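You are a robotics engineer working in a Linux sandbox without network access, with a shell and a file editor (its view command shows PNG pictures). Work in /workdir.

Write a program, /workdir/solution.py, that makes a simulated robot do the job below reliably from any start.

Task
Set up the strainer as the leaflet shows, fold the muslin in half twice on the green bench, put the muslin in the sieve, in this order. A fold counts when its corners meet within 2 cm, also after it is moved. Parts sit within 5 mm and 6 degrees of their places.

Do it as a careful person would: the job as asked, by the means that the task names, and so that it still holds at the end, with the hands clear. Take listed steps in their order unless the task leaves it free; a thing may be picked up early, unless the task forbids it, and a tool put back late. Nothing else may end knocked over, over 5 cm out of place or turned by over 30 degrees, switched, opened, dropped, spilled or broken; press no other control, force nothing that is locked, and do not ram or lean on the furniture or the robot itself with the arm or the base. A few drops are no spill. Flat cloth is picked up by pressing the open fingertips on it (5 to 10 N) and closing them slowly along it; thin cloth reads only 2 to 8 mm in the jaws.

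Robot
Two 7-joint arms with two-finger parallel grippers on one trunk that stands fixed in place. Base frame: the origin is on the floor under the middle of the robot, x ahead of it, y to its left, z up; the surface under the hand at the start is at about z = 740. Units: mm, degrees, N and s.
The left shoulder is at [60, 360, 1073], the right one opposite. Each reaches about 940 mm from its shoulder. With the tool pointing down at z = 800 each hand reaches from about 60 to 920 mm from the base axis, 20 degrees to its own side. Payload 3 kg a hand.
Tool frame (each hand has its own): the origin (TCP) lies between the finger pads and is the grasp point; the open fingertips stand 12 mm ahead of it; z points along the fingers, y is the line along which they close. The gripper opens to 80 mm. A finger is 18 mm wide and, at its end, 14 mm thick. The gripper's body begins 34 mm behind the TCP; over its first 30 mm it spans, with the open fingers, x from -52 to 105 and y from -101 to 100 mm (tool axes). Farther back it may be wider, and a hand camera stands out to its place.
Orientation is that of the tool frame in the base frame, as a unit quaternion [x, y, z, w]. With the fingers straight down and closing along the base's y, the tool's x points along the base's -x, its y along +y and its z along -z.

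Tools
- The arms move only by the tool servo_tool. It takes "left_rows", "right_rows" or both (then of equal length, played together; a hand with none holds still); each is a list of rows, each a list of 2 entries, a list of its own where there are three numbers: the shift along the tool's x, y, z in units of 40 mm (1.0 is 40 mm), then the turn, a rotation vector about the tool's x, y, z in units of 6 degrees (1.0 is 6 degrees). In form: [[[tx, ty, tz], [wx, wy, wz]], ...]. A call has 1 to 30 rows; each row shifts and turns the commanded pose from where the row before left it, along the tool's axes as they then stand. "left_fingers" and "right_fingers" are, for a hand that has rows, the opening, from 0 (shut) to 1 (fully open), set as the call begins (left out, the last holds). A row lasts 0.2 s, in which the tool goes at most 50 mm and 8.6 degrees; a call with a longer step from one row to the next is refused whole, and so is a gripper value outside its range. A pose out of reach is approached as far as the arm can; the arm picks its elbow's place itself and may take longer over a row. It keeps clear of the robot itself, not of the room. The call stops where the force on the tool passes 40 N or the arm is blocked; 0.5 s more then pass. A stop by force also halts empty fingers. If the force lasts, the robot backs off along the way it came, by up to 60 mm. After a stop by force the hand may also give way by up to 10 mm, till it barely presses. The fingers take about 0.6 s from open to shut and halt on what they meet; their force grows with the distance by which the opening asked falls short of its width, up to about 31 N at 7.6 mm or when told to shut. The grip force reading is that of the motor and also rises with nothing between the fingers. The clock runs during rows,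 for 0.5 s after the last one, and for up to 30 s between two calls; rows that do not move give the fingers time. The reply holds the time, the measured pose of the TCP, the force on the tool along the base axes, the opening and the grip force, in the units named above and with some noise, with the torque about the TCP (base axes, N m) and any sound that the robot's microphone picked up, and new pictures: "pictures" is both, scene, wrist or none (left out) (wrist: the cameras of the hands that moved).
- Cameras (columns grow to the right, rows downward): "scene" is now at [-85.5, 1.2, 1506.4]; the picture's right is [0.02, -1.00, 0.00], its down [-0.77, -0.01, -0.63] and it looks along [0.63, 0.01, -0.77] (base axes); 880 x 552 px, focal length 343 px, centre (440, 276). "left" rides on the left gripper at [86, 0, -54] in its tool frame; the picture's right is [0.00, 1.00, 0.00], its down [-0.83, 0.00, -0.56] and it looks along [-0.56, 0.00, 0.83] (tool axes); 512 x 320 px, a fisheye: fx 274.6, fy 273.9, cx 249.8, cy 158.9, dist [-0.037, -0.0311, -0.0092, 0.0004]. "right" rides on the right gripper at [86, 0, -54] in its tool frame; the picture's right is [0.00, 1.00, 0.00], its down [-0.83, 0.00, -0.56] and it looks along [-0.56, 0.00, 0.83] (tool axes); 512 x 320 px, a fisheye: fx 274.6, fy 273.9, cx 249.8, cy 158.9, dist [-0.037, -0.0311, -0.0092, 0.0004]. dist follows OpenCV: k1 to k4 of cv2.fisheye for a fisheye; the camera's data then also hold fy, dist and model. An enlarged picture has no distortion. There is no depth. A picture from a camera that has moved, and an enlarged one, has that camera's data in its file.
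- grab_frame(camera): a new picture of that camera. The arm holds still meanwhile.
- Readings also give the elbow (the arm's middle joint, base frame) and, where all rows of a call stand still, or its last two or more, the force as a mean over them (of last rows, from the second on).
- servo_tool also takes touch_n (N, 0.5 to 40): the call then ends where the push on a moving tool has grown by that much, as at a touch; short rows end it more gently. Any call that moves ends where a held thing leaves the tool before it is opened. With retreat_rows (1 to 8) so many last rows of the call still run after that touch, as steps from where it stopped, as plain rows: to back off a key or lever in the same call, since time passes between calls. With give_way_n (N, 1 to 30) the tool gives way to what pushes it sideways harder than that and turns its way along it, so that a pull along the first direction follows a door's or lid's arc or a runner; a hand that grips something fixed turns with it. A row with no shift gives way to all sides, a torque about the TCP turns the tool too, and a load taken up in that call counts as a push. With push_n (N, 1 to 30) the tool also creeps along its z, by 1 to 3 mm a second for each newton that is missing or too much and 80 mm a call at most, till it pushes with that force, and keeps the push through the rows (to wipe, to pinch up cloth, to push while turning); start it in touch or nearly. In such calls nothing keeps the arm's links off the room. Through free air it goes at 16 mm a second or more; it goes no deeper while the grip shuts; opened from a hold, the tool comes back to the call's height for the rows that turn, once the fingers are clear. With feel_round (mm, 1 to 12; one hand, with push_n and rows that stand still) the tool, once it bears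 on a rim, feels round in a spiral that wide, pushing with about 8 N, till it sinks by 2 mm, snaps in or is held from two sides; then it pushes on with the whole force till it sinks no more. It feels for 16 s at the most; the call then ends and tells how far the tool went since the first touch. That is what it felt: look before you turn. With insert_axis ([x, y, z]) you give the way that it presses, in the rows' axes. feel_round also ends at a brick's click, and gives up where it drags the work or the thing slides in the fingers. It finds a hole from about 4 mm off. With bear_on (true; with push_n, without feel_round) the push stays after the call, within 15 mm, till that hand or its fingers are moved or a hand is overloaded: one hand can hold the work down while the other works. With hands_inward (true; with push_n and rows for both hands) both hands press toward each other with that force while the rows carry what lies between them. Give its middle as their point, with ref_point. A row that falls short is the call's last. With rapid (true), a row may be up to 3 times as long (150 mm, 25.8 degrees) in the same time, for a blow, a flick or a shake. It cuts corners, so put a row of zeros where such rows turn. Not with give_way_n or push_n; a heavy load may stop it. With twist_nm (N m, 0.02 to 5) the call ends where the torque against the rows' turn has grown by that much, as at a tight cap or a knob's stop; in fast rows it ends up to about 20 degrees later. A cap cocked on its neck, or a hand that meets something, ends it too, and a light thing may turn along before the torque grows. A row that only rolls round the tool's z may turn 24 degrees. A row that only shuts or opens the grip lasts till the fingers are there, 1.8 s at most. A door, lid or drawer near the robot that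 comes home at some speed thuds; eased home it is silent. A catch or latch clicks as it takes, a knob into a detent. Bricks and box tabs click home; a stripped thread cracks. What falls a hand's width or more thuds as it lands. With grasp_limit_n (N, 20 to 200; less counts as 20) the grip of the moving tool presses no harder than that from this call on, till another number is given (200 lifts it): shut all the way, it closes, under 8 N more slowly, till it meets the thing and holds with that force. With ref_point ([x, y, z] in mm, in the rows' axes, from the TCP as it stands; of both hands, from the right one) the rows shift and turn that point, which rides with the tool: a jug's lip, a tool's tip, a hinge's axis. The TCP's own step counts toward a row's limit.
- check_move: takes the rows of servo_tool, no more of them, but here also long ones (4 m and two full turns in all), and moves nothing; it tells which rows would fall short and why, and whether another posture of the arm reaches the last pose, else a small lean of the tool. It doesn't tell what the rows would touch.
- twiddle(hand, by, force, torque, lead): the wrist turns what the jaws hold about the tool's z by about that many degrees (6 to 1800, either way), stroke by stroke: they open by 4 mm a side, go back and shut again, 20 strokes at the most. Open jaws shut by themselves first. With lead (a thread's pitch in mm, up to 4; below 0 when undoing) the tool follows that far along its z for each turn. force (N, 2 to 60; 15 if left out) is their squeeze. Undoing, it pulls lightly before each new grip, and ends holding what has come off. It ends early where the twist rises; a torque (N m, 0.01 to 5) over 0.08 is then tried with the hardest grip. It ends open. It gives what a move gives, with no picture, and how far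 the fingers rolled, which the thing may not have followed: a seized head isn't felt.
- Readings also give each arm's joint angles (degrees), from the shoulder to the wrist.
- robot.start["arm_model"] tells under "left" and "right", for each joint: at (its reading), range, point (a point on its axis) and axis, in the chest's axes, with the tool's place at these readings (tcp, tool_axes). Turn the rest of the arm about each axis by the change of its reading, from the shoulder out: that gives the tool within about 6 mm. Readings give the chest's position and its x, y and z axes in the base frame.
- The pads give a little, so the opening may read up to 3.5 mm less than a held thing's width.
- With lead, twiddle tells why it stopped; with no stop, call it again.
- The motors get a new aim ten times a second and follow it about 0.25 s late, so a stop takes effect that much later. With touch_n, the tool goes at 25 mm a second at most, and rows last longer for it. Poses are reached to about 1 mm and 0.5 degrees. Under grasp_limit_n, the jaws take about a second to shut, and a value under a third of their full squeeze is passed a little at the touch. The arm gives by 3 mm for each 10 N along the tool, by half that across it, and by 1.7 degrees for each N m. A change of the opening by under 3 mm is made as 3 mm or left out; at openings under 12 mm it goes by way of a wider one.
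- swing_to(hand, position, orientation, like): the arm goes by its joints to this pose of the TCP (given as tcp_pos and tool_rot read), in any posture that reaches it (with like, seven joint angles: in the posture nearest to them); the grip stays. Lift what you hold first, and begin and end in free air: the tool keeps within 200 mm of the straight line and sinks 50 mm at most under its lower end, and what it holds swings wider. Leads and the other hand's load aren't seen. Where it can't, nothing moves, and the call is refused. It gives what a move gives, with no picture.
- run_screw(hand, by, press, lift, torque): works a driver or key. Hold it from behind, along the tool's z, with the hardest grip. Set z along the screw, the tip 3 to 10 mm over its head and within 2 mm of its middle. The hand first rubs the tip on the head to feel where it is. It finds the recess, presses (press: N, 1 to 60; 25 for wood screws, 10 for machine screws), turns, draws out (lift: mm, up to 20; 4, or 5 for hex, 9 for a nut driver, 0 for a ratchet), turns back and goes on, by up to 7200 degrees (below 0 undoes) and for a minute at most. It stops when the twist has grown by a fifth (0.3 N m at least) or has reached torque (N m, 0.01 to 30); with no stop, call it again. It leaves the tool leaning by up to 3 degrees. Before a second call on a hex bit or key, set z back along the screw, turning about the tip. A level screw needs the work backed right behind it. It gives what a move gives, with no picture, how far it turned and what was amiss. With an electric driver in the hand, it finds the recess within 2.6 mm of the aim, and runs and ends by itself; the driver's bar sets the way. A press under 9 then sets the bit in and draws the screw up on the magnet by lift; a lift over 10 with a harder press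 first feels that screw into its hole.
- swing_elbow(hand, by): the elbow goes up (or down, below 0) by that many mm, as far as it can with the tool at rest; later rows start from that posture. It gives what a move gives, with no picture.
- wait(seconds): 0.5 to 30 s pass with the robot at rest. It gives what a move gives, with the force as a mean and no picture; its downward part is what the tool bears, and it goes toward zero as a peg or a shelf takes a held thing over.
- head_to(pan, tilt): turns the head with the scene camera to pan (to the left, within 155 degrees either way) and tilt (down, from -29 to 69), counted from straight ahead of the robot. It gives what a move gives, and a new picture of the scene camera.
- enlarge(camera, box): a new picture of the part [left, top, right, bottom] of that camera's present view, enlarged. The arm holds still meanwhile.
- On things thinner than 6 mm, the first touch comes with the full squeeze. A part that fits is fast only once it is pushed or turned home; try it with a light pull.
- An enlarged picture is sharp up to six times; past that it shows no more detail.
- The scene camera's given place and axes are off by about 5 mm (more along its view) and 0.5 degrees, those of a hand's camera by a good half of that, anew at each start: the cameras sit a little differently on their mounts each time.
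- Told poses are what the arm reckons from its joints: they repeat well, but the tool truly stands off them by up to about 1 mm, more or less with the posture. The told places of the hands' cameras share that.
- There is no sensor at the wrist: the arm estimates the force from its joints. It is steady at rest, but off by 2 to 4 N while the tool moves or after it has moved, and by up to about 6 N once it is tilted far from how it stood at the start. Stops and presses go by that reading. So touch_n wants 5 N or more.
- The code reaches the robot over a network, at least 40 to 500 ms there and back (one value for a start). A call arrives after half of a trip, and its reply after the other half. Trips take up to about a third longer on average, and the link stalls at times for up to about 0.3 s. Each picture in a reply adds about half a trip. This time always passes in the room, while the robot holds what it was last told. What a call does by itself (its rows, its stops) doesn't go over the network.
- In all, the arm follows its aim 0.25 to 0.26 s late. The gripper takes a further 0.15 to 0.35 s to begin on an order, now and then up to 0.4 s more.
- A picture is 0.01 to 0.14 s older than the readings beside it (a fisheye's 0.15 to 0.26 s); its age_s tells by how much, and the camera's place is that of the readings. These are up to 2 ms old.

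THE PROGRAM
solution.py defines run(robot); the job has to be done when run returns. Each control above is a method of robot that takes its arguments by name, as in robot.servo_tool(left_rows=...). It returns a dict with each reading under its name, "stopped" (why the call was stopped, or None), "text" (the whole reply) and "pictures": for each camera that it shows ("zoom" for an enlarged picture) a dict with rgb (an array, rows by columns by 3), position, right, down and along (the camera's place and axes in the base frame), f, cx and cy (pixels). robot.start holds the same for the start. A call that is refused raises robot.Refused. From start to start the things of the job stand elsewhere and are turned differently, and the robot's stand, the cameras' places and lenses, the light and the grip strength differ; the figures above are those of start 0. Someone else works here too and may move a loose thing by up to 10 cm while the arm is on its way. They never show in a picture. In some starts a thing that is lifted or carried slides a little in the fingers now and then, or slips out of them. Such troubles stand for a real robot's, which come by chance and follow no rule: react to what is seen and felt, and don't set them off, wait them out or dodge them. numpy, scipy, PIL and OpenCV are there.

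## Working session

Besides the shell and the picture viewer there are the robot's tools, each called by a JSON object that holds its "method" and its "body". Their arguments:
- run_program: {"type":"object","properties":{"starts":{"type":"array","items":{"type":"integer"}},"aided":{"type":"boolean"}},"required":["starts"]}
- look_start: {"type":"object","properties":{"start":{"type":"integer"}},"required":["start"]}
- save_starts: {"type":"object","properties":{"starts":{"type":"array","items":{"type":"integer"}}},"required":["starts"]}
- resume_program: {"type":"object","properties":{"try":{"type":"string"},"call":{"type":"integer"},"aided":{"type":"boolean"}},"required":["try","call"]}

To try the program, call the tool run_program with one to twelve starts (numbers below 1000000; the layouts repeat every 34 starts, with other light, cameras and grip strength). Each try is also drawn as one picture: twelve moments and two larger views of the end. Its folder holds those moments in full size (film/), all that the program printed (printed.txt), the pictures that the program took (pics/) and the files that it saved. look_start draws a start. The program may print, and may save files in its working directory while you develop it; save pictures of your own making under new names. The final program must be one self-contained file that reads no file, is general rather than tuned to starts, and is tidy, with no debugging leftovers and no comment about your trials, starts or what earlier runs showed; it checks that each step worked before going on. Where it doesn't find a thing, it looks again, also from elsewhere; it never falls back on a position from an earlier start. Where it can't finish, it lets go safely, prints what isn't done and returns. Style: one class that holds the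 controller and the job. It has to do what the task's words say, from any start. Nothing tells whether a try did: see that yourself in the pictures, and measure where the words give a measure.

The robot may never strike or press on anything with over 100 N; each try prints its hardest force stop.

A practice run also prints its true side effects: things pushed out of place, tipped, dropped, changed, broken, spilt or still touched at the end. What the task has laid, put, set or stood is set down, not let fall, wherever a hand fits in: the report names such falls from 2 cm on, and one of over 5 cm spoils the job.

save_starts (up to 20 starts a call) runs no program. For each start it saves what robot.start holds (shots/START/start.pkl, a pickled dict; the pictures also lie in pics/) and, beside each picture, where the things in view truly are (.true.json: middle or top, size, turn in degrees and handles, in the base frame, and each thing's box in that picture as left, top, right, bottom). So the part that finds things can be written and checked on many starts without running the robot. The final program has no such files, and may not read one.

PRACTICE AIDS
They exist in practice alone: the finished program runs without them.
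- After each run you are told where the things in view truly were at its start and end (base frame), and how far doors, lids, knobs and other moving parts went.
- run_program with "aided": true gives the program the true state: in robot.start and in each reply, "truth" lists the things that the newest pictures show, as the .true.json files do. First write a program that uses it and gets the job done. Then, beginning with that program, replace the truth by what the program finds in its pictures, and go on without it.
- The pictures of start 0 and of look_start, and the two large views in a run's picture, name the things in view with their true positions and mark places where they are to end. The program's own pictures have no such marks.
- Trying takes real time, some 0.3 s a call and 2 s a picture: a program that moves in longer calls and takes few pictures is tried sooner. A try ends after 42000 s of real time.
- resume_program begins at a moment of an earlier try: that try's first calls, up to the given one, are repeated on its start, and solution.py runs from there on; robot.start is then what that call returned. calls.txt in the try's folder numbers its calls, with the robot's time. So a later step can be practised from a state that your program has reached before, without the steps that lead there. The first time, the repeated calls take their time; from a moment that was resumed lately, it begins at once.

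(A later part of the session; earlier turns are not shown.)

```bash
cd /workdir; cat src/20_room.py
```

```text
# ---------------------------------------------------------------- room for the hands

MAP_LOW, MAP_HIGH, MAP_CELL = (0, -1100), (1300, 1100), 4.0
TALL = BENCH + 270               # what is not recognised counts as high as the leaflet
REACH = 788.0                    # from the shoulder to the wrist
WRIST_RANGE = 150.0
EASY, HOPELESS = 3.5, 16.0       # bounds on the cost of a way to take a part
PARKED = {hand: tool_pose([300, 640 * SIDE[hand], 1120], -20 * SIDE[hand]) for hand in HANDS}
PARKED_JOINTS = [-49, -33, 0, 144, 0, 69, -69]
# From here the right hand comes to the bench's edge with its elbow outward and its joints off their ends.
READY, READY_JOINTS = tool_pose([520, 100, 980], 90), [7, 30, 45, 100, -24, 60, 0]


def lattice(xs, ys, zs, pitch=12):
    axes = [np.linspace(a, b, int(np.ceil(abs(b - a) / pitch)) + 1) for a, b in (xs, ys, zs)]
    return np.array(list(product(*axes)))


# The undersides of the gripper's body, its camera and the wrist, in the tool's frame.
BODY = np.vstack([lattice((-52, 52), (-101, 101), (-34, -34)),
                  lattice((52, 108), (-28, 28), (-34, -34)),
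                  lattice((-85, 85), (-85, 85), (-140, -140), 24)])


def fingertips(opening):
    return np.vstack([lattice((-9, 9), (s * opening / 2, s * (opening / 2 + 14)), (TIP, TIP), 7)
                      for s in (-1, 1)])


def underside(shape):
    low, high = shape["boxes"][:, 0].min(0), shape["boxes"][:, 1].max(0)
    return lattice((low[0], high[0]), (low[1], high[1]), (low[2], low[2]))


def map_cells(points):
    cells = np.round((points[..., :2] - MAP_LOW) / MAP_CELL).astype(int)
    last = (np.subtract(MAP_HIGH, MAP_LOW) / MAP_CELL).astype(int) - 1
    return tuple(np.moveaxis(np.clip(cells, 0, last), -1, 0))


def headroom(heights, points):
    """The least height of the points over what lies under them."""
    return (points[:, 2] - heights[map_cells(points)]).min()


def wrist_turn(hand, pose):
    """About how far the last joint stands from the middle of its range."""
    return wrap(tool_yaw(pose) - bearing(pose[:3, 3] - shoulder(hand)) + 45 * SIDE[hand])


def wrist(pose):
    return place(pose, [0, 0, -200])


def stretch_of(hand, pose):
    return np.linalg.norm(wrist(pose) - shoulder(hand))


def crowding(hand, pose):
    """By how much the wrist is nearer to the shoulder than the elbow can fold."""
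    drop = shoulder(hand)[2] - wrist(pose)[2]
    return 88 + np.sqrt(max(232 ** 2 - drop ** 2, 0)) - span(wrist(pose), shoulder(hand))


def in_reach(hand, pose, reach=REACH):
    return (crowding(hand, pose) <= 0 and stretch_of(hand, pose) <= reach
            and span(wrist(pose), shoulder(hand) * [1, -1, 1]) > 235
            and abs(wrist_turn(hand, pose)) < WRIST_RANGE)


def leaned_in(hand, pose, most=25.0, reach=REACH - 25):
    """The pose with the wrist tipped toward the shoulder, or away, as far as the reach calls for."""
    lean = np.clip(np.array([stretch_of(hand, pose) - reach, crowding(hand, pose) + 5]) / 3.3, 0, most)
    toward = unit(level(shoulder(hand) - pose[:3, 3], 0))
    return frame(pose[:3, 3], turn(np.cross(UP, toward) * (lean[0] - lean[1])) @ pose[:3, :3])


def sweep(hand, start, goal, bow=0, pace=150):
    """Poses from start to goal, turning the way that the wrist allows, bowed toward the robot."""
    azimuths = [bearing(pose[:3, 3] - shoulder(hand)) for pose in (start, goal)]
    yaw = wrist_turn(hand, goal) - wrist_turn(hand, start) + azimuths[1] - azimuths[0]
    unturned = frame(goal[:3, 3], turn(-UP * yaw) @ goal[:3, :3])
    length = max(np.linalg.norm(goal[:3, 3] - start[:3, 3]) + 2 * abs(bow), 4.6 * abs(yaw))
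    poses = []
    for share in np.linspace(0, 1, int(length / pace) + 2):
        pose, bulge = between(start, unturned, share), np.sin(np.pi * share)
        pose = frame(pose[:3, 3] - bow * bulge * AHEAD, turn(UP * yaw * share) @ pose[:3, :3])
        outward = unit(level(pose[:3, 3] - shoulder(hand), 0))
        poses.append(shifted(pose, outward * np.clip(350 - stretch_of(hand, pose), 0, 160 * bulge)))
    return poses


def symmetries(shape):
    return [frame(0, turn(UP * yaw)) for yaw in range(0, 360, shape["period"])]


def off_by(thing, pose):
    """How far the ends of a part lie from where they would at this pose."""
    marks = np.array([(120, 0, 0), (-120, 0, 0), (0, 120, 0), (0, -120, 0)])[:len(symmetries(thing["shape"]))]
    return min(np.linalg.norm(place(relative(pose, thing["pose"] @ same), marks) - marks, axis=1).max()
               for same in symmetries(thing["shape"]))


def rest_at(z, views, thing, others):
    """Fit a part that all but lies level at this height again, as resting there."""
    resting = frame(level(thing["pose"][:3, 3], z), turn(UP * bearing(thing["pose"][:3, 0])))
    if off_by(thing, resting) < 4.5 and thing["pose"][2, 2] > 0.98:
        thing.update(pose=resting, freedom=FLAT)
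        fit(views, [thing], others, reaches=(6, 3, 3))


def lies_under(thing, other):
    edges = thing["shape"]["edges"]
    points = place(relative(other["pose"], thing["pose"]), edges[:, 0] - 2 * (edges[:, 1] + edges[:, 2]))
    return np.isfinite(first_hits(points[:, None, None], other["pose"][2:3, :3], other["shape"]["boxes"])).any()


def grips_of(shape):
    """Ways to grip a part, the best first: the tool in the part's frame as it comes and as it holds.

    Jaws that come rolled, to keep clear of something, turn the part square to them as they shut.
    Only grips marked exact are good for fitting the part.
    """
    if shape is SIEVE:
        spots = [((x, y, 21), abs(x) / 15, x == 0) for x in (0, 50, -50) for y in (SIEVE_WALL, -SIEVE_WALL)]
        rolls = [(0, 0)]
    else:
        spots = [((-x, 0, 0), abs(x - 62) / 40, x in (62, 75) and shape is BEARER)
                 for x in (62, 75, 30, 0, 100, -40, -80)]
        spots += [((x, 0, 14 if shape is BEARER else 0), 4, False) for x in (-130, 130)]
        rolls = [(0, 0), (0, 4), (12, 4), (-12, 4), (18, 4), (-18, 4), (24, 6), (-24, 6)]
        if shape is TOPPLED:
            rolls = [(0, 6), (12, 10), (-12, 10)]
    grips = []
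    for (spot, cost, exact), (roll, rise) in product(spots, rolls):
        back = frame([0, 0, -rise])
        grips.append({"come": tool_pose(spot, 0, (0, roll, 0)) @ back, "hold": tool_pose(spot) @ back,
                      "cost": cost + abs(roll) / 8 + rise / 8, "exact": exact, "roll": roll})
    return cheapest(grips)


def cheapest(plans, limit=np.inf):
    return sorted((plan for plan in plans if plan["cost"] < limit), key=lambda plan: plan["cost"])


def tipping(side):
    """The tool's poses, in a toppled bearer's frame, that stand it up by the wing of an end block."""
    pivot = frame([0, -side * BLOCK / 2, -BAR / 2])
    grip = relative(pivot, tool_pose([130.5, side * 17.2, -1.5], 90 * side, 42 * side * LEFT) @ frame([0, 0, -TIP]))
    return [pivot @ frame(0, turn(AHEAD * side * angle)) @ grip for angle in range(0, 81, 5)]


for _shape, _width, _play in ((BEARER, BAR, 4.8), (TOPPLED, BAR, 0), (SIEVE, 9.0, 3.4)):
    _shape.update(width=_width, play=_play, grips=grips_of(_shape), underside=underside(_shape))


# ---------------------------------------------------------------- handling cloth

def tip_pose(point, height, yaw, lean=(0, 0, 0)):
    """A tool pose given by the place of the fingertips and their height over the bench."""
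    return tool_pose(level(point, BENCH + height), yaw, lean) @ frame([0, 0, -TIP])


def hand_pair(back, middle, height, yaw=0.0, lean=0.0):
    """Both hands back to back at the ends of a crease, the left one toward the heading yaw.

    They lean back and to the left as given, the left one more where its reach calls for it.
    """
    arm = heading(yaw) * (CLOTH / 2 - 21)
    far = [tip_pose(middle + arm, height, yaw - 180, (-back, lean + more, 0)) for more in range(30)]
    return {"left": next((pose for pose in far if stretch_of("left", pose) < REACH - 3), far[-1]),
            "right": tip_pose(middle - arm, height, yaw, (-back, lean, 0))}


def in_step(stations):
    return {hand: [station[hand] for station in stations] for hand in stations[0]}


def scoop_pose(spot, ahead, height, tilt, opening=0.0):
    """Jaws tipped toward the robot, given by the tip of the nearer pad as counted from a spot."""
    return tip_pose(spot + ahead * AHEAD, height, 90, -tilt * AHEAD) @ frame([0, -opening / 2, 0])


def hanging_pose(point, height, yaw, share, side, lean):
    """The hand on the packet's corner, from lying square to yaw (share 0) to hanging (share 1)."""
    yaw += side * share * HANG
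    return tip_pose(point, height, yaw, share * HANG * heading(yaw) + lean)


def laying_arc(top, bottom):
    """Shares of the way and heights by which hanging cloth is laid down trailing."""
    angles = np.linspace(0, np.pi / 2, 10)
    return list(zip(0.75 * np.sin(angles) + angles / (2 * np.pi), bottom + (top - bottom) * np.cos(angles)))


class StrainerJob:
    """The controller of both arms and the job that it does with them."""

    def __init__(self, robot):
        self.robot = robot
        self.mishaps = (RuntimeError, ValueError, IndexError, robot.Refused)
        self.readings = dict(robot.start)
        self.mounts = {camera: np.zeros(6) for camera in MOUNT}
        self.bench_tints = {}
        self.overview = None
        self.area = None
        self.front = None
        self.tub = self.sieve = None
        self.bearers = []
        self.cloth_map = self.tall_map = None
        self.cloth = None
        self.pulls = chain([(0, 1)], cycle([(3, 1), (0, 2)]))
        self.open_side = -90.0
        self.load = None
        self.grips_tried = []

    # ------------------------------------------------------------ moving

    def pose(self, hand):
        axes = Rotation.from_quat(self.readings[hand + "_tool_rot"]).as_matrix()
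        return frame(self.readings[hand + "_tcp_pos"], axes)

    def opening(self, hand):
        return self.readings[hand + "_opening"]

    def servo(self, **arguments):
        """One call of the arms. Tells whether it ended at a touch; any other stop is an error."""
        reply = self.robot.servo_tool(**arguments)
        self.readings.update(reply)
        touched = "touch_n" in arguments and "asked" in (reply["stopped"] or "")
        if reply["stopped"] and not touched:
            raise RuntimeError(reply["stopped"])
        return touched

    def move(self, paths, step=49, opening=None, settle=0, **options):
        """Lead the hands, in step, through their poses by at most step mm a row."""
        paths = {hand: [self.pose(hand), *np.reshape(path, (-1, 4, 4))]
                 for hand, path in paths.items()}
        rows = {hand: [] for hand in paths}
        for leg in range(1, max(map(len, paths.values()))):
            ends = {hand: (path + [path[-1]] * leg)[leg - 1:leg + 1] for hand, path in paths.items()}
            count = int(max(max(np.linalg.norm(b[:3, 3] - a[:3, 3]) / step,
                                np.linalg.norm(turn_vector(relative(a, b))) / 8.4)
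                            for a, b in ends.values())) + 1
            for hand, (a, b) in ends.items():
                rows[hand] += [between(a, b, (i + 1) / count) for i in range(count)]
        rows = {hand: rows_through([paths[hand][0], *poses] + poses[-1:] * settle)
                for hand, poses in rows.items()}
        for first in range(0, max(map(len, rows.values())), 30):
            arguments = {hand + "_rows": rows[hand][first:first + 30] for hand in rows}
            if opening is not None and first == 0:
                arguments.update({hand + "_fingers": opening / 80 for hand in rows})
            if self.servo(**arguments, **options):
                return True
        if any(span(path[-1][:3, 3], self.pose(hand)[:3, 3]) > 12 for hand, path in paths.items()):
            raise RuntimeError("an arm fell short of its goal")
        return False

    def set_fingers(self, hands, opening, rows=4, **options):
        for hand in hands:
            options.update({hand + "_rows": [STILL] * rows, hand + "_fingers": opening / 80})
        self.servo(**options)

    def shift(self, hands, by, **options):
        return self.move({hand: shifted(self.pose(hand), by) for hand in hands}, **options)

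    def route(self, hand, goal, heights, load=(), margin=40):
        """Poses that take a hand and the points of its load over everything, the lowest way."""
        points = np.vstack([BODY, fingertips(self.opening(hand)), np.reshape(load, (-1, 3))])
        routes = []
        for bow in (0, -70, 70, 140, 210) if len(load) else (0,):
            poses = sweep(hand, self.pose(hand), goal, bow, 32 if len(load) else 37)
            if bow > 0 and min(pose[0, 3] for pose in poses) < min(self.area[0, 0] + 70, poses[0][0, 3]):
                continue
            levels = [pose[2, 3] + max(margin - headroom(heights, place(pose, points)), 0)
                      for pose in poses]
            levels = ndimage.maximum_filter1d(levels, 3)
            apart = np.abs(np.arange(len(poses)) - np.arange(len(poses))[:, None])
            levels = (levels - 30 * apart).max(1)
            routes.append((levels.max() + abs(bow) / 7, list(map(at_height, poses, levels))))
        return min(routes, key=lambda route: route[0])[1] + [goal]

    def travel(self, goals, **options):
        heights = self.heights(24)
        goals = {hand: goal for hand, goal in goals.items()
                 if not np.allclose(place(goal, BODY), place(self.pose(hand), BODY), atol=3)
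                 or options}
        if goals:
            self.move({hand: self.route(hand, goal, heights) for hand, goal in goals.items()},
                      **options)

    def can_follow(self, hand, poses):
        """Whether the arm could go through these poses from where it is."""
        poses = [self.pose(hand), *poses]
        path = poses[:1] + [pose for a, b in zip(poses, poses[1:]) for pose in sweep(hand, a, b, 0, 220)[1:]]
        return "every row" in self.robot.check_move(**{hand + "_rows": rows_through(path)[:30]})["text"]

    def swing(self, hand, goal, posture):
        self.readings.update(self.robot.swing_to(
            hand=hand, position=goal[:3, 3].tolist(), like=posture,
            orientation=Rotation.from_matrix(goal[:3, :3]).as_quat().tolist()))

    def park(self, hands=HANDS):
        """Take the arms, elbows included, out of the way and out of the head's view."""
        self.travel({hand: PARKED[hand] for hand in hands})
        for hand in hands:
            if np.abs(np.subtract(self.readings[hand + "_joint angles"], PARKED_JOINTS)).max() > 25:
                self.swing(hand, PARKED[hand], PARKED_JOINTS)

    def raise_elbow(self, hand):
        self.readings.update(self.robot.swing_elbow(hand=hand, by=250))

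    def joint_places(self, hand):
        model = self.robot.start["arm_model"][hand]
        pose = frame(self.readings["chest position"], np.transpose(self.readings["chest axes"]))
        places = []
        for point, axis, zero, angle in zip(model["point"], model["axis"], model["at"],
                                            self.readings[hand + "_joint angles"]):
            places.append(place(pose, point))
            pose = pose @ frame(point, turn(unit(axis) * (angle - zero))) @ frame(np.negative(point))
        return places

    # ------------------------------------------------------------ looking

    def arms_mask(self, view):
        """The pixels of the head's view that the arms may cover."""
        mask = np.zeros(view["colours"].shape, np.uint8)
        ball = unit(list(product((-1, 0, 1), repeat=3)))
        eye = camera_pose(view)
        for hand in HANDS:
            tool = self.pose(hand)
            joints = [level(shoulder(hand)), *self.joint_places(hand), place(tool, [0, 0, -240])]
            clouds = [np.vstack([a + 115 * ball, b + 115 * ball]) for a, b in zip(joints, joints[1:])]
            for cloud in clouds + [place(tool, np.vstack([BODY, fingertips(80)]))]:
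                cloud = cloud[(cloud - eye[:3, 3]) @ eye[:3, 2] > 20]
                if len(cloud):
                    cv2.fillConvexPoly(mask, cv2.convexHull(np.int32(project(view, cloud)).T.copy()), 1)
        return mask > 0

    def view_of(self, camera, picture):
        """A picture with its camera's place and the colour of each pixel."""
        smooth = cv2.GaussianBlur(np.float32(picture["rgb"]), (0, 0), 0.7)
        logs = np.log(smooth + 4)
        tint = logs[..., ::2] - logs[..., 1:2]
        green = (tint.sum(2) < -0.35) & (tint[..., 0] < -0.1) & (tint[..., 1] < -0.05)
        if green.mean() > 0.02:
            self.bench_tints[camera] = np.median(tint[green], 0)
        if camera not in self.bench_tints:
            raise RuntimeError("the green bench is not in view")
        tint -= self.bench_tints[camera]
        colours = TINT_COLOURS[((TINTS ** 2).sum(1) - 2 * tint @ TINTS.T).argmin(2)]
        colours[smooth.max(2) < 14] = UNSEEN
        axes = Rotation.from_matrix(np.transpose([picture[k] for k in ("right", "down", "along")]))
        view = dict(picture, camera=camera, mount=self.mounts[camera], hand=[], smooth=smooth,
                    told=frame(picture["position"], axes.as_matrix()), colours=colours)
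        if camera in HANDS:
            view["hand"] = [part(hand_shape(self.opening(camera)), self.pose(camera))]
        else:
            colours[self.arms_mask(view) & ndimage.binary_opening(colours == CREAM, iterations=2)] = UNSEEN
        return view

    def look(self, camera):
        return self.view_of(camera, self.robot.grab_frame(camera=camera)["pictures"][camera])

    def zoom(self, low, high):
        """The head's enlarged view of a rectangle of the bench and what stands on it."""
        corners = list(product(*zip(low[:2], high[:2]), (BENCH, BENCH + 90)))
        columns, rows = project(self.overview, corners)
        height, width = self.overview["colours"].shape
        box = np.clip([columns.min(), rows.min(), columns.max(), rows.max()], 0, [width, height] * 2)
        reply = self.robot.enlarge(camera="scene", box=box.astype(int).tolist())
        return self.view_of("scene", reply["pictures"]["zoom"])

    def zoom_on(self, point, radius):
        return self.zoom(point - radius, point + radius)

    def things(self, *without):
        return [thing for thing in (self.tub, self.sieve, *self.bearers)
                if thing is not None and not any(thing is other for other in without)]

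    def heights(self, margin, *without, cloth=True):
        """A map of the top of everything, each thing widened by the margin."""
        heights = np.full(self.tall_map.shape, BENCH, np.float32)
        if cloth:
            heights[self.cloth_map] += 30
        heights[self.tall_map] = TALL
        for hand in HANDS:
            cv2.circle(heights, np.int32(map_cells(shoulder(hand))[::-1]), int(100 / MAP_CELL), TALL, -1)
        for thing in self.things(*without):
            for box in thing["shape"]["boxes"]:
                corners = place(thing["pose"], list(product(*box.T)))
                layer = np.zeros_like(heights)
                cv2.fillConvexPoly(layer, cv2.convexHull(np.int32(map_cells(corners)[::-1]).T.copy()),
                                   corners[:, 2].max())
                heights = np.maximum(heights, layer)
        size = 2 * round(margin / MAP_CELL) + 1
        return cv2.dilate(heights, cv2.getStructuringElement(cv2.MORPH_ELLIPSE, (size, size)))

    def find_bench(self):
        grid = ground_grid(MAP_LOW, MAP_HIGH, MAP_CELL)
        green = ndimage.binary_opening(colours_at(self.overview, grid) == GREEN, iterations=4)
        pieces, _ = ndimage.label(green)
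        points = grid[green & (np.bincount(pieces.ravel())[pieces] > 0.15 * green.sum())]
        if not len(points):
            raise RuntimeError("the green bench is not in view")
        self.area = np.percentile(points[:, :2], [0.5, 99.5], axis=0)

    def search(self, view, shape, count):
        """Up to count wooden parts of this shape that stand on the bench and are not known yet."""
        found = [part(shape, pose) for pose in likely_poses(view, shape, [WOOD], self.area, self.things(), count + 2)]
        for thing in found:
            fit([view], [thing], self.things())
        found.sort(key=lambda thing: -thing["match"])
        return [thing for thing in found[:count] if thing["match"] > 0.55]

    def find_tub(self, view):
        """Search the bench for the tub with whatever has been seated on it."""
        riders = [thing for thing in self.things() if "seat" in thing]
        options = [part(TUB, pose) for pose in
                   likely_poses(view, TUB, [CREAM, WOOD] if self.tub else [CREAM], self.area, [], 3)]
        for option in options:
            if self.tub:
                option["pose"] = max((option["pose"] @ same for same in symmetries(TUB)),
                                     key=lambda pose: pose[:3, 0] @ self.tub["pose"][:3, 0])
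            for reaches in ((24, 16, 10), (6, 3, 3)):
                fit([view], [option], [part(rider["shape"], option["pose"] @ rider["seat"]) for rider in riders], reaches)
        options = [option for option in options if option["match"] > 0.5]
        if not options:
            raise RuntimeError("the tub is not to be seen")
        self.tub = max(options, key=lambda option: option["match"])
        if not riders:
            self.face_notches([view])

    def face_notches(self, views):
        """Of the tub's two pairs of walls, settle on the one that shows the notches."""
        options = [part(TUB, self.tub["pose"] @ frame(0, turn(UP * yaw))) for yaw in (0, 90)]
        for option in options:
            fit(views, [option], reaches=(3, 3))
        self.tub.update(max(options, key=lambda option: option["match"]))

    def track(self, view, thing):
        """Tells whether a part is still about where it was; keeps the finer pose if it has not moved."""
        before, marks = thing["pose"], thing["shape"]["edges"][:, 0]
        fit([view], [thing], self.things(thing), reaches=(8, 4, 3))
        if thing["match"] < 0.55 or np.abs(place(before, marks) - place(thing["pose"], marks)).max() < 3:
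            thing["pose"] = before
        return thing["match"] >= 0.55

    def still_there(self, view, thing):
        if "seat" not in thing:
            return "lost" not in thing and self.track(view, thing)
        thing["pose"] = self.tub["pose"] @ thing["seat"]
        return filled(view, thing, self.things(thing)) > 0.7

    def missing(self):
        return [SIEVE] * (self.sieve is None) + [BEARER] * (len(NOTCHES) - len(self.bearers))

    def survey(self):
        """Check where everything is, with the arms out of the head's view."""
        self.park()
        view = self.zoom(*self.area)
        if not self.track(view, self.tub):
            self.find_tub(view)
        gone = [thing for thing in self.things(self.tub) if not self.still_there(view, thing)]
        left = self.things(self.tub, *gone)
        self.sieve = next((thing for thing in left if thing["shape"] is SIEVE), None)
        self.bearers = [thing for thing in left if thing["shape"] is not SIEVE]
        if self.missing():
            self.hunt(view, [thing["pose"][:3, 3] for thing in gone])
        self.map_the_rest(view)

    def hunt(self, view, spots):
        """Look from all round for the missing parts, which may lie any way: at these spots, then all over."""
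        front = self.area[0, 0]
        for x, y, _ in spots + [(front + 190, y, 0) for y in (-480, -200, 80, 360)]:
            spot = level((np.clip(x, front + 100, 800), y), BENCH + 60)
            views = [view] + self.look_round({"left" if y > 0 else "right": spot})
            for shape in self.missing():
                self.make_out(views, spot, shape)
            if not self.missing():
                return
        raise RuntimeError(f"a {self.missing()[0]['name']} is nowhere to be seen")

    def make_out(self, views, spot, shape):
        options = [part(shape, pose, FREE) for cloud in stray_wood(views, spot, self.things())[:3]
                   for pose in free_poses(shape, cloud)]
        for option in options:
            fit(views, [option], self.things(), reaches=(20, 12, 6))
        options = sorted(options, key=lambda option: -option["match"])[:4]
        for option in options:
            fit(views, [option], self.things(), reaches=(10, 6, 3, 3))
        best = dict(max(options, key=lambda option: option["match"], default={"match": 0}), freedom=FLAT)
        if best["match"] < 0.6:
            return
        if shape is SIEVE:
            self.sieve = best
        else:
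            best = right_way_up(best)
            self.bearers.append(best)
        rest_at(best["shape"]["rest"], views, best, self.things(best))

    def map_the_rest(self, view):
        """Split what covers the bench besides the parts into the muslin and things to keep off."""
        grid = ground_grid(MAP_LOW, MAP_HIGH, MAP_CELL)
        colours = colours_at(view, grid)
        rest = ((grid[..., :2] > self.area[0] + 10) & (grid[..., :2] < self.area[1] - 10)).all(2)
        rest &= (colours != GREEN) & (colours != UNSEEN)
        rest[rest] = np.isinf(cast(view, grid[rest], self.things())[0])
        rest = ndimage.binary_opening(rest, iterations=3)
        pale = rest & (colours == CREAM)
        depth = ndimage.distance_transform_edt(pale) * MAP_CELL
        self.cloth_map = np.zeros_like(rest)
        if depth.max() > 28:
            seed = tuple(np.argwhere(depth > 28)[0])
            self.cloth_map = cloth_region(view, grid, rest, seed)
        if (grid[self.cloth_map, 0] > self.area[1, 0] - 30).any():
            self.cloth_map[:] = False
        self.tall_map = ndimage.binary_opening(rest & ~self.cloth_map, iterations=7)

    def look_round(self, spots):
        """Views from three sides of the spot that is given for each hand."""
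        views = []
        for turned in (55, -45, -145):
            yaws = {hand: bearing(spot - shoulder(hand)) + turned * SIDE[hand] for hand, spot in spots.items()}
            self.travel({hand: leaned_in(hand, tool_pose(spots[hand] - 70 * heading(yaw) + UP * 210, yaw))
                         for hand, yaw in yaws.items()}, opening=80, settle=2)
            views += [self.look(hand) for hand in spots]
        return views

    def calibrate(self, view):
        """Learn how the cameras sit on their mounts from views of the same parts from all round."""
        others = [self.sieve] if self.sieve else self.bearers
        spots = [place(thing["pose"], UP * thing["shape"]["boxes"][:, 1, 2].max()) for thing in (self.tub, *others)]
        spots.sort(key=lambda spot: spot[1])
        if spots[-1][1] - spots[0][1] < 350:
            raise RuntimeError("too few parts of the strainer are to be seen")
        views = [view] + self.look_round({"left": spots[-1], "right": spots[0]})
        fit(views, self.things(), reaches=(30, 30, 20, 12), cameras=["scene"])
        self.face_notches(views)
        fit(views, self.things(), reaches=(10, 6, 4, 3, 3), cameras=MOUNT)
        self.find_bench()
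        self.map_the_rest(view)
```

```bash
cd /workdir; cat src/40_muslin.py; cat src/90_job.py
```

```text
    # ------------------------------------------------------------ the muslin

    def feel_front(self):
        """Find the bench's front edge with a light touch of the fingers."""
        start = tip_pose((self.area[0, 0] - 18, 0), -12, 0)
        self.travel({"right": shifted(start, UP * 60)}, opening=0)
        self.move({"right": start}, step=20)
        if not self.shift(["right"], [50, 0, 0], step=3, touch_n=5):
            raise RuntimeError("the bench's edge was not felt")
        self.front = self.pose("right")[0, 3] + 9
        self.move({"right": [start, shifted(start, UP * 80)]})
        return True

    def trace_cloth(self, low, high, inside):
        """Map the muslin within a rectangle from the head, given a point of it; gives its corners."""
        view = self.zoom(low, high)
        grid = ground_grid(low, high, 1.5, BENCH + 2)
        in_sight = np.isinf(cast(view, grid.reshape(-1, 3), self.things())[0]).reshape(grid.shape[:2])
        region = cloth_region(view, grid, in_sight, tuple(((inside - low)[:2] / 1.5).astype(int)), self.front)
        if not region.any():
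            raise RuntimeError("the muslin is not to be seen")
        self.cloth = {"points": grid[region], "area": region.sum() * 1.5 ** 2,
                      "inner": grid[np.round(ndimage.distance_transform_edt(region)) == 12],
                      "outer": grid[(np.round(ndimage.distance_transform_edt(~region)) == 14)
                                    & (colours_at(view, grid) == GREEN) & (grid[..., 0] > self.front)]}
        return four_corners(grid[region] - UP * 2)

    def see_cloth(self):
        if not self.cloth_map.any():
            raise RuntimeError("the muslin is not to be seen")
        points = ground_grid(MAP_LOW, MAP_HIGH, MAP_CELL)[self.cloth_map]
        depth = ndimage.distance_transform_edt(self.cloth_map)[self.cloth_map]
        return self.trace_cloth(points.min(0) - 60, points.max(0) + 60, points[depth.argmax()])

    def folded_to(self, corners, size):
        """Whether the muslin has this size, with no layer standing out by 2 cm."""
        return misshape(corners, size) < 25 and sticking_out(self.cloth["points"], corners) < 20

    def overhang(self, y):
        points = self.cloth["points"]
        return self.front - points[np.abs(points[:, 1] - y) < 9, 0].min(initial=np.inf)

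    def see_cloth_again(self, hand):
        """See that the muslin under the hand lies as it did."""
        view = self.look(hand)
        for ring, wrong in (("inner", GREEN), ("outer", CREAM)):
            points = self.cloth[ring]
            points = points[np.linalg.norm(points - level(self.pose(hand)[:3, 3]), axis=1) < 130]
            points = points[np.isinf(cast(view, points, view["hand"])[0])]
            low, high = (colours_at(view, points + UP * z) for z in (0, 25))
            if ((low == wrong) & (high == wrong)).sum() > 0.35 * (low != UNSEEN).sum() + 10:
                raise RuntimeError("the muslin is not where it was seen")

    def come_to_cloth(self, goals, opening):
        """Bring the hands close over their goals, with the elbows out of each other's way."""
        self.travel({hand: shifted(goal, UP * 90) for hand, goal in goals.items()}, opening=opening)
        self.move({hand: shifted(goal, UP * 25) for hand, goal in goals.items()}, step=30, settle=1)
        for hand in goals:
            if len(goals) > 1 and self.readings[hand + "_elbow"][1] * SIDE[hand] < 220:
                self.raise_elbow(hand)
            self.see_cloth_again(hand)

    def feel_cloth(self, hands, most=14.0):
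        if any(not 1.2 < self.opening(hand) < most for hand in hands):
            raise RuntimeError("the muslin is not in the jaws as it should be")

    def work_place(self, y=35.0):
        """The middle of the place where the muslin is folded: at this y if the strainer leaves room."""
        tub = place(self.tub["pose"], SQUARE * 250)
        return np.array([max(self.front, 285) + 178, max(tub[:, 1].max() + 265, y), BENCH])

    def drag_poses(self, hand, strokes):
        """Poses of the shut fingertips along the first of the strokes for which they have room."""
        heights = self.heights(12, cloth=False)
        for stroke, lean, yaw in product(strokes, (0, 15), (60, 30, 0, 90, -30, 120, -60, 150)):
            poses = [leaned_in(hand, tip_pose(point, 0, -yaw * SIDE[hand], heading(120) * lean))
                     for point in np.linspace(*stroke, 4)]
            if all(in_reach(hand, pose) and headroom(heights, place(pose, BODY)) > 5 for pose in poses):
                return poses
        return []

    def drag(self, left_strokes, right_strokes):
        """Press a fingertip of each hand on the muslin and slide it along; one alone where they would meet."""
        left, right = self.drag_poses("left", left_strokes), self.drag_poses("right", right_strokes)
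        if any(span(a[:3, 3], b[:3, 3]) < 225 for a, b in zip(left, right)):
            right = []
        paths = {hand: path for hand, path in zip(HANDS, (left, right)) if path}
        if not paths:
            raise RuntimeError("there is no room for a hand at the muslin")
        self.come_to_cloth({hand: path[0] for hand, path in paths.items()}, 0)
        self.move({hand: shifted(path[0], UP * 5) for hand, path in paths.items()}, step=12)
        self.set_fingers(paths, 0, push_n=5)
        self.move({hand: shifted(path[-1], UP * (self.pose(hand)[2, 3] - path[0][2, 3]))
                   for hand, path in paths.items()}, step=8, push_n=5)
        self.shift(paths, UP * 90, step=25)

    def spread(self, corners):
        """Draw the next two corners to their places in the open square."""
        inward = unit(unit(np.roll(corners, 1, 0) - corners) + unit(np.roll(corners, -1, 0) - corners))
        places = oblong(self.work_place(), OPEN)
        self.drag(*([(corners[i] + inset * inward[i], places[i] - inset * unit(SQUARE[i]))
                     for inset in (22, 45, 70, 100, 130)] for i in next(self.pulls)))

    def fold_once(self, corners):
        """Pinch the muslin up by its middle line and lay it down doubled, one end over the edge."""
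        middle, yaw = corners.mean(0), bearing(corners[2:].mean(0) - corners[:2].mean(0))
        along, across, _ = ((self.cloth["points"] - middle) @ turn(UP * yaw)).T
        bulge = along[np.abs(across) < 20].mean()
        middle = middle + bulge * heading(yaw) + 2 * heading(yaw - 90)
        pair = partial(hand_pair, np.clip((middle[0] - 595) / 5, 0, 12))
        self.travel(pair(middle, 200, 60) | {"left": leaned_in("left", tip_pose(middle + [200, 200, 0], 200, -120))})
        self.come_to_cloth(pair(middle, 0, yaw), 56)
        self.move(pair(middle, 6, yaw), step=12)
        self.set_fingers(HANDS, 56, rows=6, push_n=8)
        self.set_fingers(HANDS, 0, push_n=8)
        self.set_fingers(HANDS, 0, rows=2)
        self.feel_cloth(HANDS, most=3.1)
        lane = self.work_place(np.interp(self.front, (425, 460), (35, -40)))[1]
        end = np.array([self.front - OVERHANG + (CLOTH + bulge) / 2, lane + 58, 0])
        self.move(in_step([pair(middle, 165, yaw), pair(end - 200 * LEFT, 165)]), step=20)
        self.move(in_step([pair(end - 200 * (1 - share) * LEFT, height, 0, 13.6 * share)
                           for share, height in laying_arc(148, 10)]), step=15)
        self.move(in_step([pair(end, 10, 0, 15)] * 4 + [pair(end + 60 * LEFT, 16, 0, 15)]), opening=40, step=10)
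        self.shift(HANDS, UP * 130, step=25)

    def slide_strip(self, corners):
        """Bring the doubled muslin's end back over the edge by its crease, where the layers cannot part."""
        along = unit(corners[2:].sum(0) - corners[:2].sum(0))
        marks = [(300, -11, 0), (30, -11, 0)]
        goal = level((self.front - OVERHANG + (corners[0] - corners[1]) @ along, self.work_place()[1] + 78))
        far, near = zip(place(frame(corners[0], turn(UP * bearing(along))), marks), goal + marks)
        self.drag([far], [near])

    def scoop(self, spot, inset, onward):
        """Slip a finger in from the right under the layers that overhang the bench, and take them onward.

        The flatter the pad, the better it lifts them, but a near bench leaves the arm little room.
        """
        beside = spot - (inset + 24) * LEFT
        self.swing("right", READY, READY_JOINTS)
        self.move({"right": [tip_pose((500, spot[1] + 80), 68, 90), scoop_pose(beside, -6, 45, 10, 80)]},
                  opening=80, settle=1)
        self.see_cloth_again("right")
        for tilt in range(45, 24, -2):
            dip = min(80 * np.sin(np.radians(tilt)) - 10, 35)
            under = [scoop_pose(point, -6, height, tilt, 80)
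                     for point, height in ((beside, 20), (beside, -dip), (spot, -dip))]
            raised, shut = scoop_pose(spot, -3, 0, tilt, 80), scoop_pose(spot, -1, 7, tilt - 3)
            if self.can_follow("right", [*under, raised, shut, *onward]):
                break
        else:
            raise RuntimeError("there is no room for the hand before the bench")
        self.move({"right": under[0]}, step=12)
        if self.move({"right": under[1:]}, step=12, touch_n=15):
            raise RuntimeError("the hand met something before the bench")
        self.move({"right": raised}, step=6)
        for opening in (68, 56, 44, 32, 20):
            closing = scoop_pose(spot, -2, 6 - opening / 14, tilt - 3, opening)
            self.move({"right": [self.pose("right"), closing]}, opening=opening)
        self.move({"right": shut}, opening=0, settle=4)
        self.feel_cloth(["right"])
        self.move({"right": onward}, step=15)
        self.feel_cloth(["right"])

    def fold_again(self, corners):
        """Take the overhanging end over to the far end, so low that its curl keeps the corners up."""
        spot = level((self.front, corners[1, 1] + END_GRIP))
        skew = np.clip(0.2 * (corners[[1, 2], 0].sum() - corners[[0, 3], 0].sum()), -8, 8)
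        way = corners[2] - (self.front - corners[1, 0] - 2) * AHEAD + (END_GRIP + 3) * heading(90 + skew) - spot
        flip = [tip_pose(spot + share * way, height, 90 + share * skew, (lean, -9 * share ** 0.5, 0))
                for share, height, lean in ((0.03, 15, -13), (0.09, 25, 11), (0.2, 36, 25), (0.36, 43, 28),
                                            (0.55, 45, 26), (0.75, 42, 20), (0.92, 30, 16), (1, 17, 15))]
        self.scoop(spot, END_GRIP, [leaned_in("right", pose, reach=REACH - 4) for pose in flip])
        self.set_fingers(["right"], 38, rows=5)
        self.shift(["right"], UP * 130, step=25)

    def push_round(self, middle):
        """Push the packet from behind with the fingers' flanks, curving toward the robot, till it overhangs."""
        course = self.open_side
        behind = 5 - ((self.cloth["points"] - middle) @ heading(course)).min()
        path = [tip_pose(middle - (behind + 18) * heading(course), 0.3, course)]
        while path[-1][0, 3] > self.front + CLOTH / 2 - 12:
            path.append(tip_pose(middle - (CLOTH / 4) * heading(course), 0.3, course))
            course += np.clip(wrap(177 - course), -2.5, 2.5)
            middle = middle + 5 * heading(course)
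        self.come_to_cloth({"left": path[0]}, 80)
        self.move({"left": path[::2] + path[-1:]}, step=13)
        self.open_side = course
        inside = level((self.front + 40, middle[1]))
        for _ in range(4):
            corners = self.trace_cloth(inside - [100, 130, 0], inside + [20, 130, 0], inside)
            missing = OVERHANG + 4 - self.overhang(corners[1, 1] + CORNER_GRIP)
            if missing < 2:
                break
            self.shift(["left"], -AHEAD * min(missing, 12), step=4)
        self.move({"left": [shifted(self.pose("left"), by) for by in ([1, 0, 4], [15, 0, 8], [15, 0, 120])]})

    def ways_into_sieve(self):
        """Paths that lay the hanging packet on the mesh along a diagonal, lowest corner first."""
        mesh = place(self.sieve["pose"], UP * MESH)
        heights = self.heights(10, self.sieve)
        ways = []
        for yaw, side in product(bearing(self.sieve["pose"][:3, 0]) + np.arange(0, 360, 90), (1, -1)):
            end = mesh + 75 * heading(yaw + side * (90 + HANG))
            yaw -= 4 * (1 + side)
            course = heading(yaw + side * (90 + HANG))
            way = [hanging_pose(end - short * course, mesh[2] - BENCH + height, yaw, roll, side, lean * course)
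                   for short, height, roll, lean in (
                       (275, 235, 0.8, 0), (270, 210, 0.8, 0), (235, 168, 0.7, 5), (185, 130, 0.65, 10),
                       (125, 95, 0.6, 15), (75, 72, 0.6, 15), (40, 56, 0.55, 12), (16, 34, 0.35, 10), (0, 14, 0.1, 10))]
            strain = max(stretch_of("right", pose) for pose in way) - (REACH - 25)
            way = [leaned_in("right", pose, 20) for pose in way]
            if all(in_reach("right", pose) for pose in way):
                cramped = min(headroom(heights, place(pose, BODY)) for pose in way) < 0
                ways.append((1000 * cramped - 40 * side + max(strain, 0) + abs(wrist_turn("right", way[0]) - 60) / 9, way))
        return [way for _, way in sorted(ways, key=lambda way: way[0])]

    def lay_in_sieve(self, spot):
        """Take the packet by its open side, next to its four corners, and lay it on the mesh."""
        lift = [hanging_pose(spot + ahead * heading(HANG), height, 90, roll, 1, lean * AHEAD) for ahead, height, roll, lean
                in ((15, 40, 0.3, -10), (60, 110, 0.6, 0), (100, 180, 0.85, 0), (110, 245, 0.85, 0))]
        self.scoop(spot, CORNER_GRIP, lift)
        way = next((way for way in self.ways_into_sieve() if self.can_follow("right", way)), None)
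        if way is None:
            raise RuntimeError("the sieve is out of reach")
        hem = place(np.linalg.inv(way[0]), way[0][:3, 3] + lattice((-50, 50), (-50, 50), (-200, -200), 25))
        route = self.route("right", way[0], self.heights(0), hem, 10)
        self.move({"right": [leaned_in("right", pose, reach=REACH - 3) for pose in route]}, step=25, settle=3)
        self.feel_cloth(["right"])
        self.move({"right": way[1:]}, step=15)
        self.set_fingers(["right"], 36, rows=5)
        self.shift(["right"], UP * 130, step=15)

    def muslin_step(self):
        """Make the move that the look of the muslin calls for. Tells whether that laid it in the sieve."""
        if not self.build_step():
            return False
        corners = self.see_cloth()
        middle, yaw = corners.mean(0), yaw_of(corners)
        if self.folded_to(corners, PACKET):
            self.open_side += wrap(yaw - self.open_side, 90)
            spot = level((self.front, corners[1, 1] + CORNER_GRIP))
            if abs(wrap(180 - self.open_side)) < 20 and self.overhang(spot[1]) > OVERHANG - 3:
                self.lay_in_sieve(spot)
                return True
            self.push_round(middle)
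        elif self.folded_to(corners, STRIP):
            if abs(yaw) < 12 and -6 < self.front - OVERHANG - corners[1, 0] < 14:
                self.fold_again(corners)
            else:
                self.slide_strip(corners)
        elif misshape(corners, OPEN) < 9 and abs(yaw) < 8 and span(middle, self.work_place()) < 20:
            self.fold_once(corners)
        else:
            self.spread(corners)
        return False

    def inspect(self):
        """See from all round that the muslin lies folded on the mesh, and that the strainer still stands."""
        grid = place(self.sieve["pose"], ground_grid((-107, -107), (107, 107), 1.5, MESH + 3))
        points = grid.reshape(-1, 3)
        votes = np.zeros(len(points))
        for view in self.look_round({"right": place(self.sieve["pose"], UP * 20)}):
            depth = cast(view, points, [self.sieve] + view["hand"])[0]
            in_sight = depth > np.linalg.norm(points - camera_pose(view)[:3, 3], axis=1)
            in_sight &= colours_at(view, points) != UNSEEN
            light = ndimage.minimum_filter(rgb_at(view, grid)[..., 0], 3).ravel()
            votes += in_sight * np.sign(light - 0.7 * np.percentile(light[in_sight], 75))
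        packet = grid[ndimage.binary_opening(votes.reshape(grid.shape[:2]) > 0, np.ones((3, 3)), iterations=3)]
        if len(packet) < 100 or misshape(four_corners(packet * [1, 1, 0] + UP * BENCH), PACKET) > 30:
            raise RuntimeError("the muslin does not lie neatly in the sieve")
        return self.build_step()

    # ------------------------------------------------------------ the whole job

    def get_bearings(self):
        self.move({hand: [at_height(self.pose(hand), 1120), PARKED[hand]] for hand in HANDS})
        self.overview = self.look("scene")
        self.find_bench()
        view = self.zoom(*self.area)
        self.tub, self.sieve, self.bearers = None, None, []
        self.find_tub(view)
        self.sieve = next(iter(self.search(view, SIEVE, 1)), None)
        self.bearers = self.search(view, BEARER, len(NOTCHES))
        self.map_the_rest(view)
        self.calibrate(view)
        return True

    def let_go(self):
        """Set down what is still held, open the fingers and raise the hands."""
        if self.load and self.opening(self.load["hand"]) > 4:
            hand, origin = self.load["hand"], self.load["origin"]
            try:
                if span(self.pose(hand)[:3, 3], self.tool_for(origin, 0)[:3, 3]) > 15:
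                    self.carry(origin, 25)
                self.move({hand: self.tool_for(origin, -3)}, touch_n=6)
            except RuntimeError as error:
                print(f"While setting a part down: {error}")
            self.load["thing"]["pose"] = self.pose(hand) @ self.load["held"]
            self.release(hand, self.opening(hand))
        if self.load:
            self.load["thing"].update(lost=True, pose=self.pose(self.load["hand"]) @ self.load["held"])
            self.load = None
        for hand in HANDS:
            if self.readings[hand + "_elbow"][0] < 0 and self.readings[hand + "_elbow"][2] < shoulder(hand)[2] + 150:
                self.raise_elbow(hand)
        holding = [hand for hand in HANDS if self.front and 1 < self.opening(hand) < 14]
        if holding:
            middle = np.mean([self.pose(hand)[:3, 3] for hand in holding], axis=0)
            if middle[2] > BENCH + 50:
                self.shift(holding, level(self.work_place() - middle, 0), step=20)
                self.shift(holding, UP * (BENCH + 40 - middle[2]), step=20)
            self.set_fingers(holding, 40)
        low = [hand for hand in HANDS if self.pose(hand)[2, 3] < BENCH + 200]
        if low:
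            self.move({hand: leaned_in(hand, shifted(self.pose(hand), UP * 90)) for hand in low}, step=20)

    def repeat(self, step, rounds):
        """Run a step, recovering from what goes wrong. Tells whether it came to report its work as done."""
        for _ in range(rounds):
            try:
                if step():
                    return True
            except self.mishaps as error:
                print(f"Setback: {error}")
                with suppress(*self.mishaps):
                    self.let_go()
        return False

    def run(self):
        stages = [("find the things", self.get_bearings, 3),
                  ("set up the strainer", self.build_step, 30),
                  ("find the bench's edge", self.feel_front, 3),
                  ("fold the muslin twice and put it in the sieve", self.muslin_step, 30),
                  ("see the muslin lie folded in the sieve", self.inspect, 2)]
        while stages and self.repeat(*stages[0][1:]):
            stages.pop(0)
        for hand in HANDS:
            with suppress(*self.mishaps, AttributeError):
                self.park([hand])
        print("Not done: " + "; ".join(stage[0] for stage in stages) if stages else "The job is done.")


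def run(robot):
    StrainerJob(robot).run()
```

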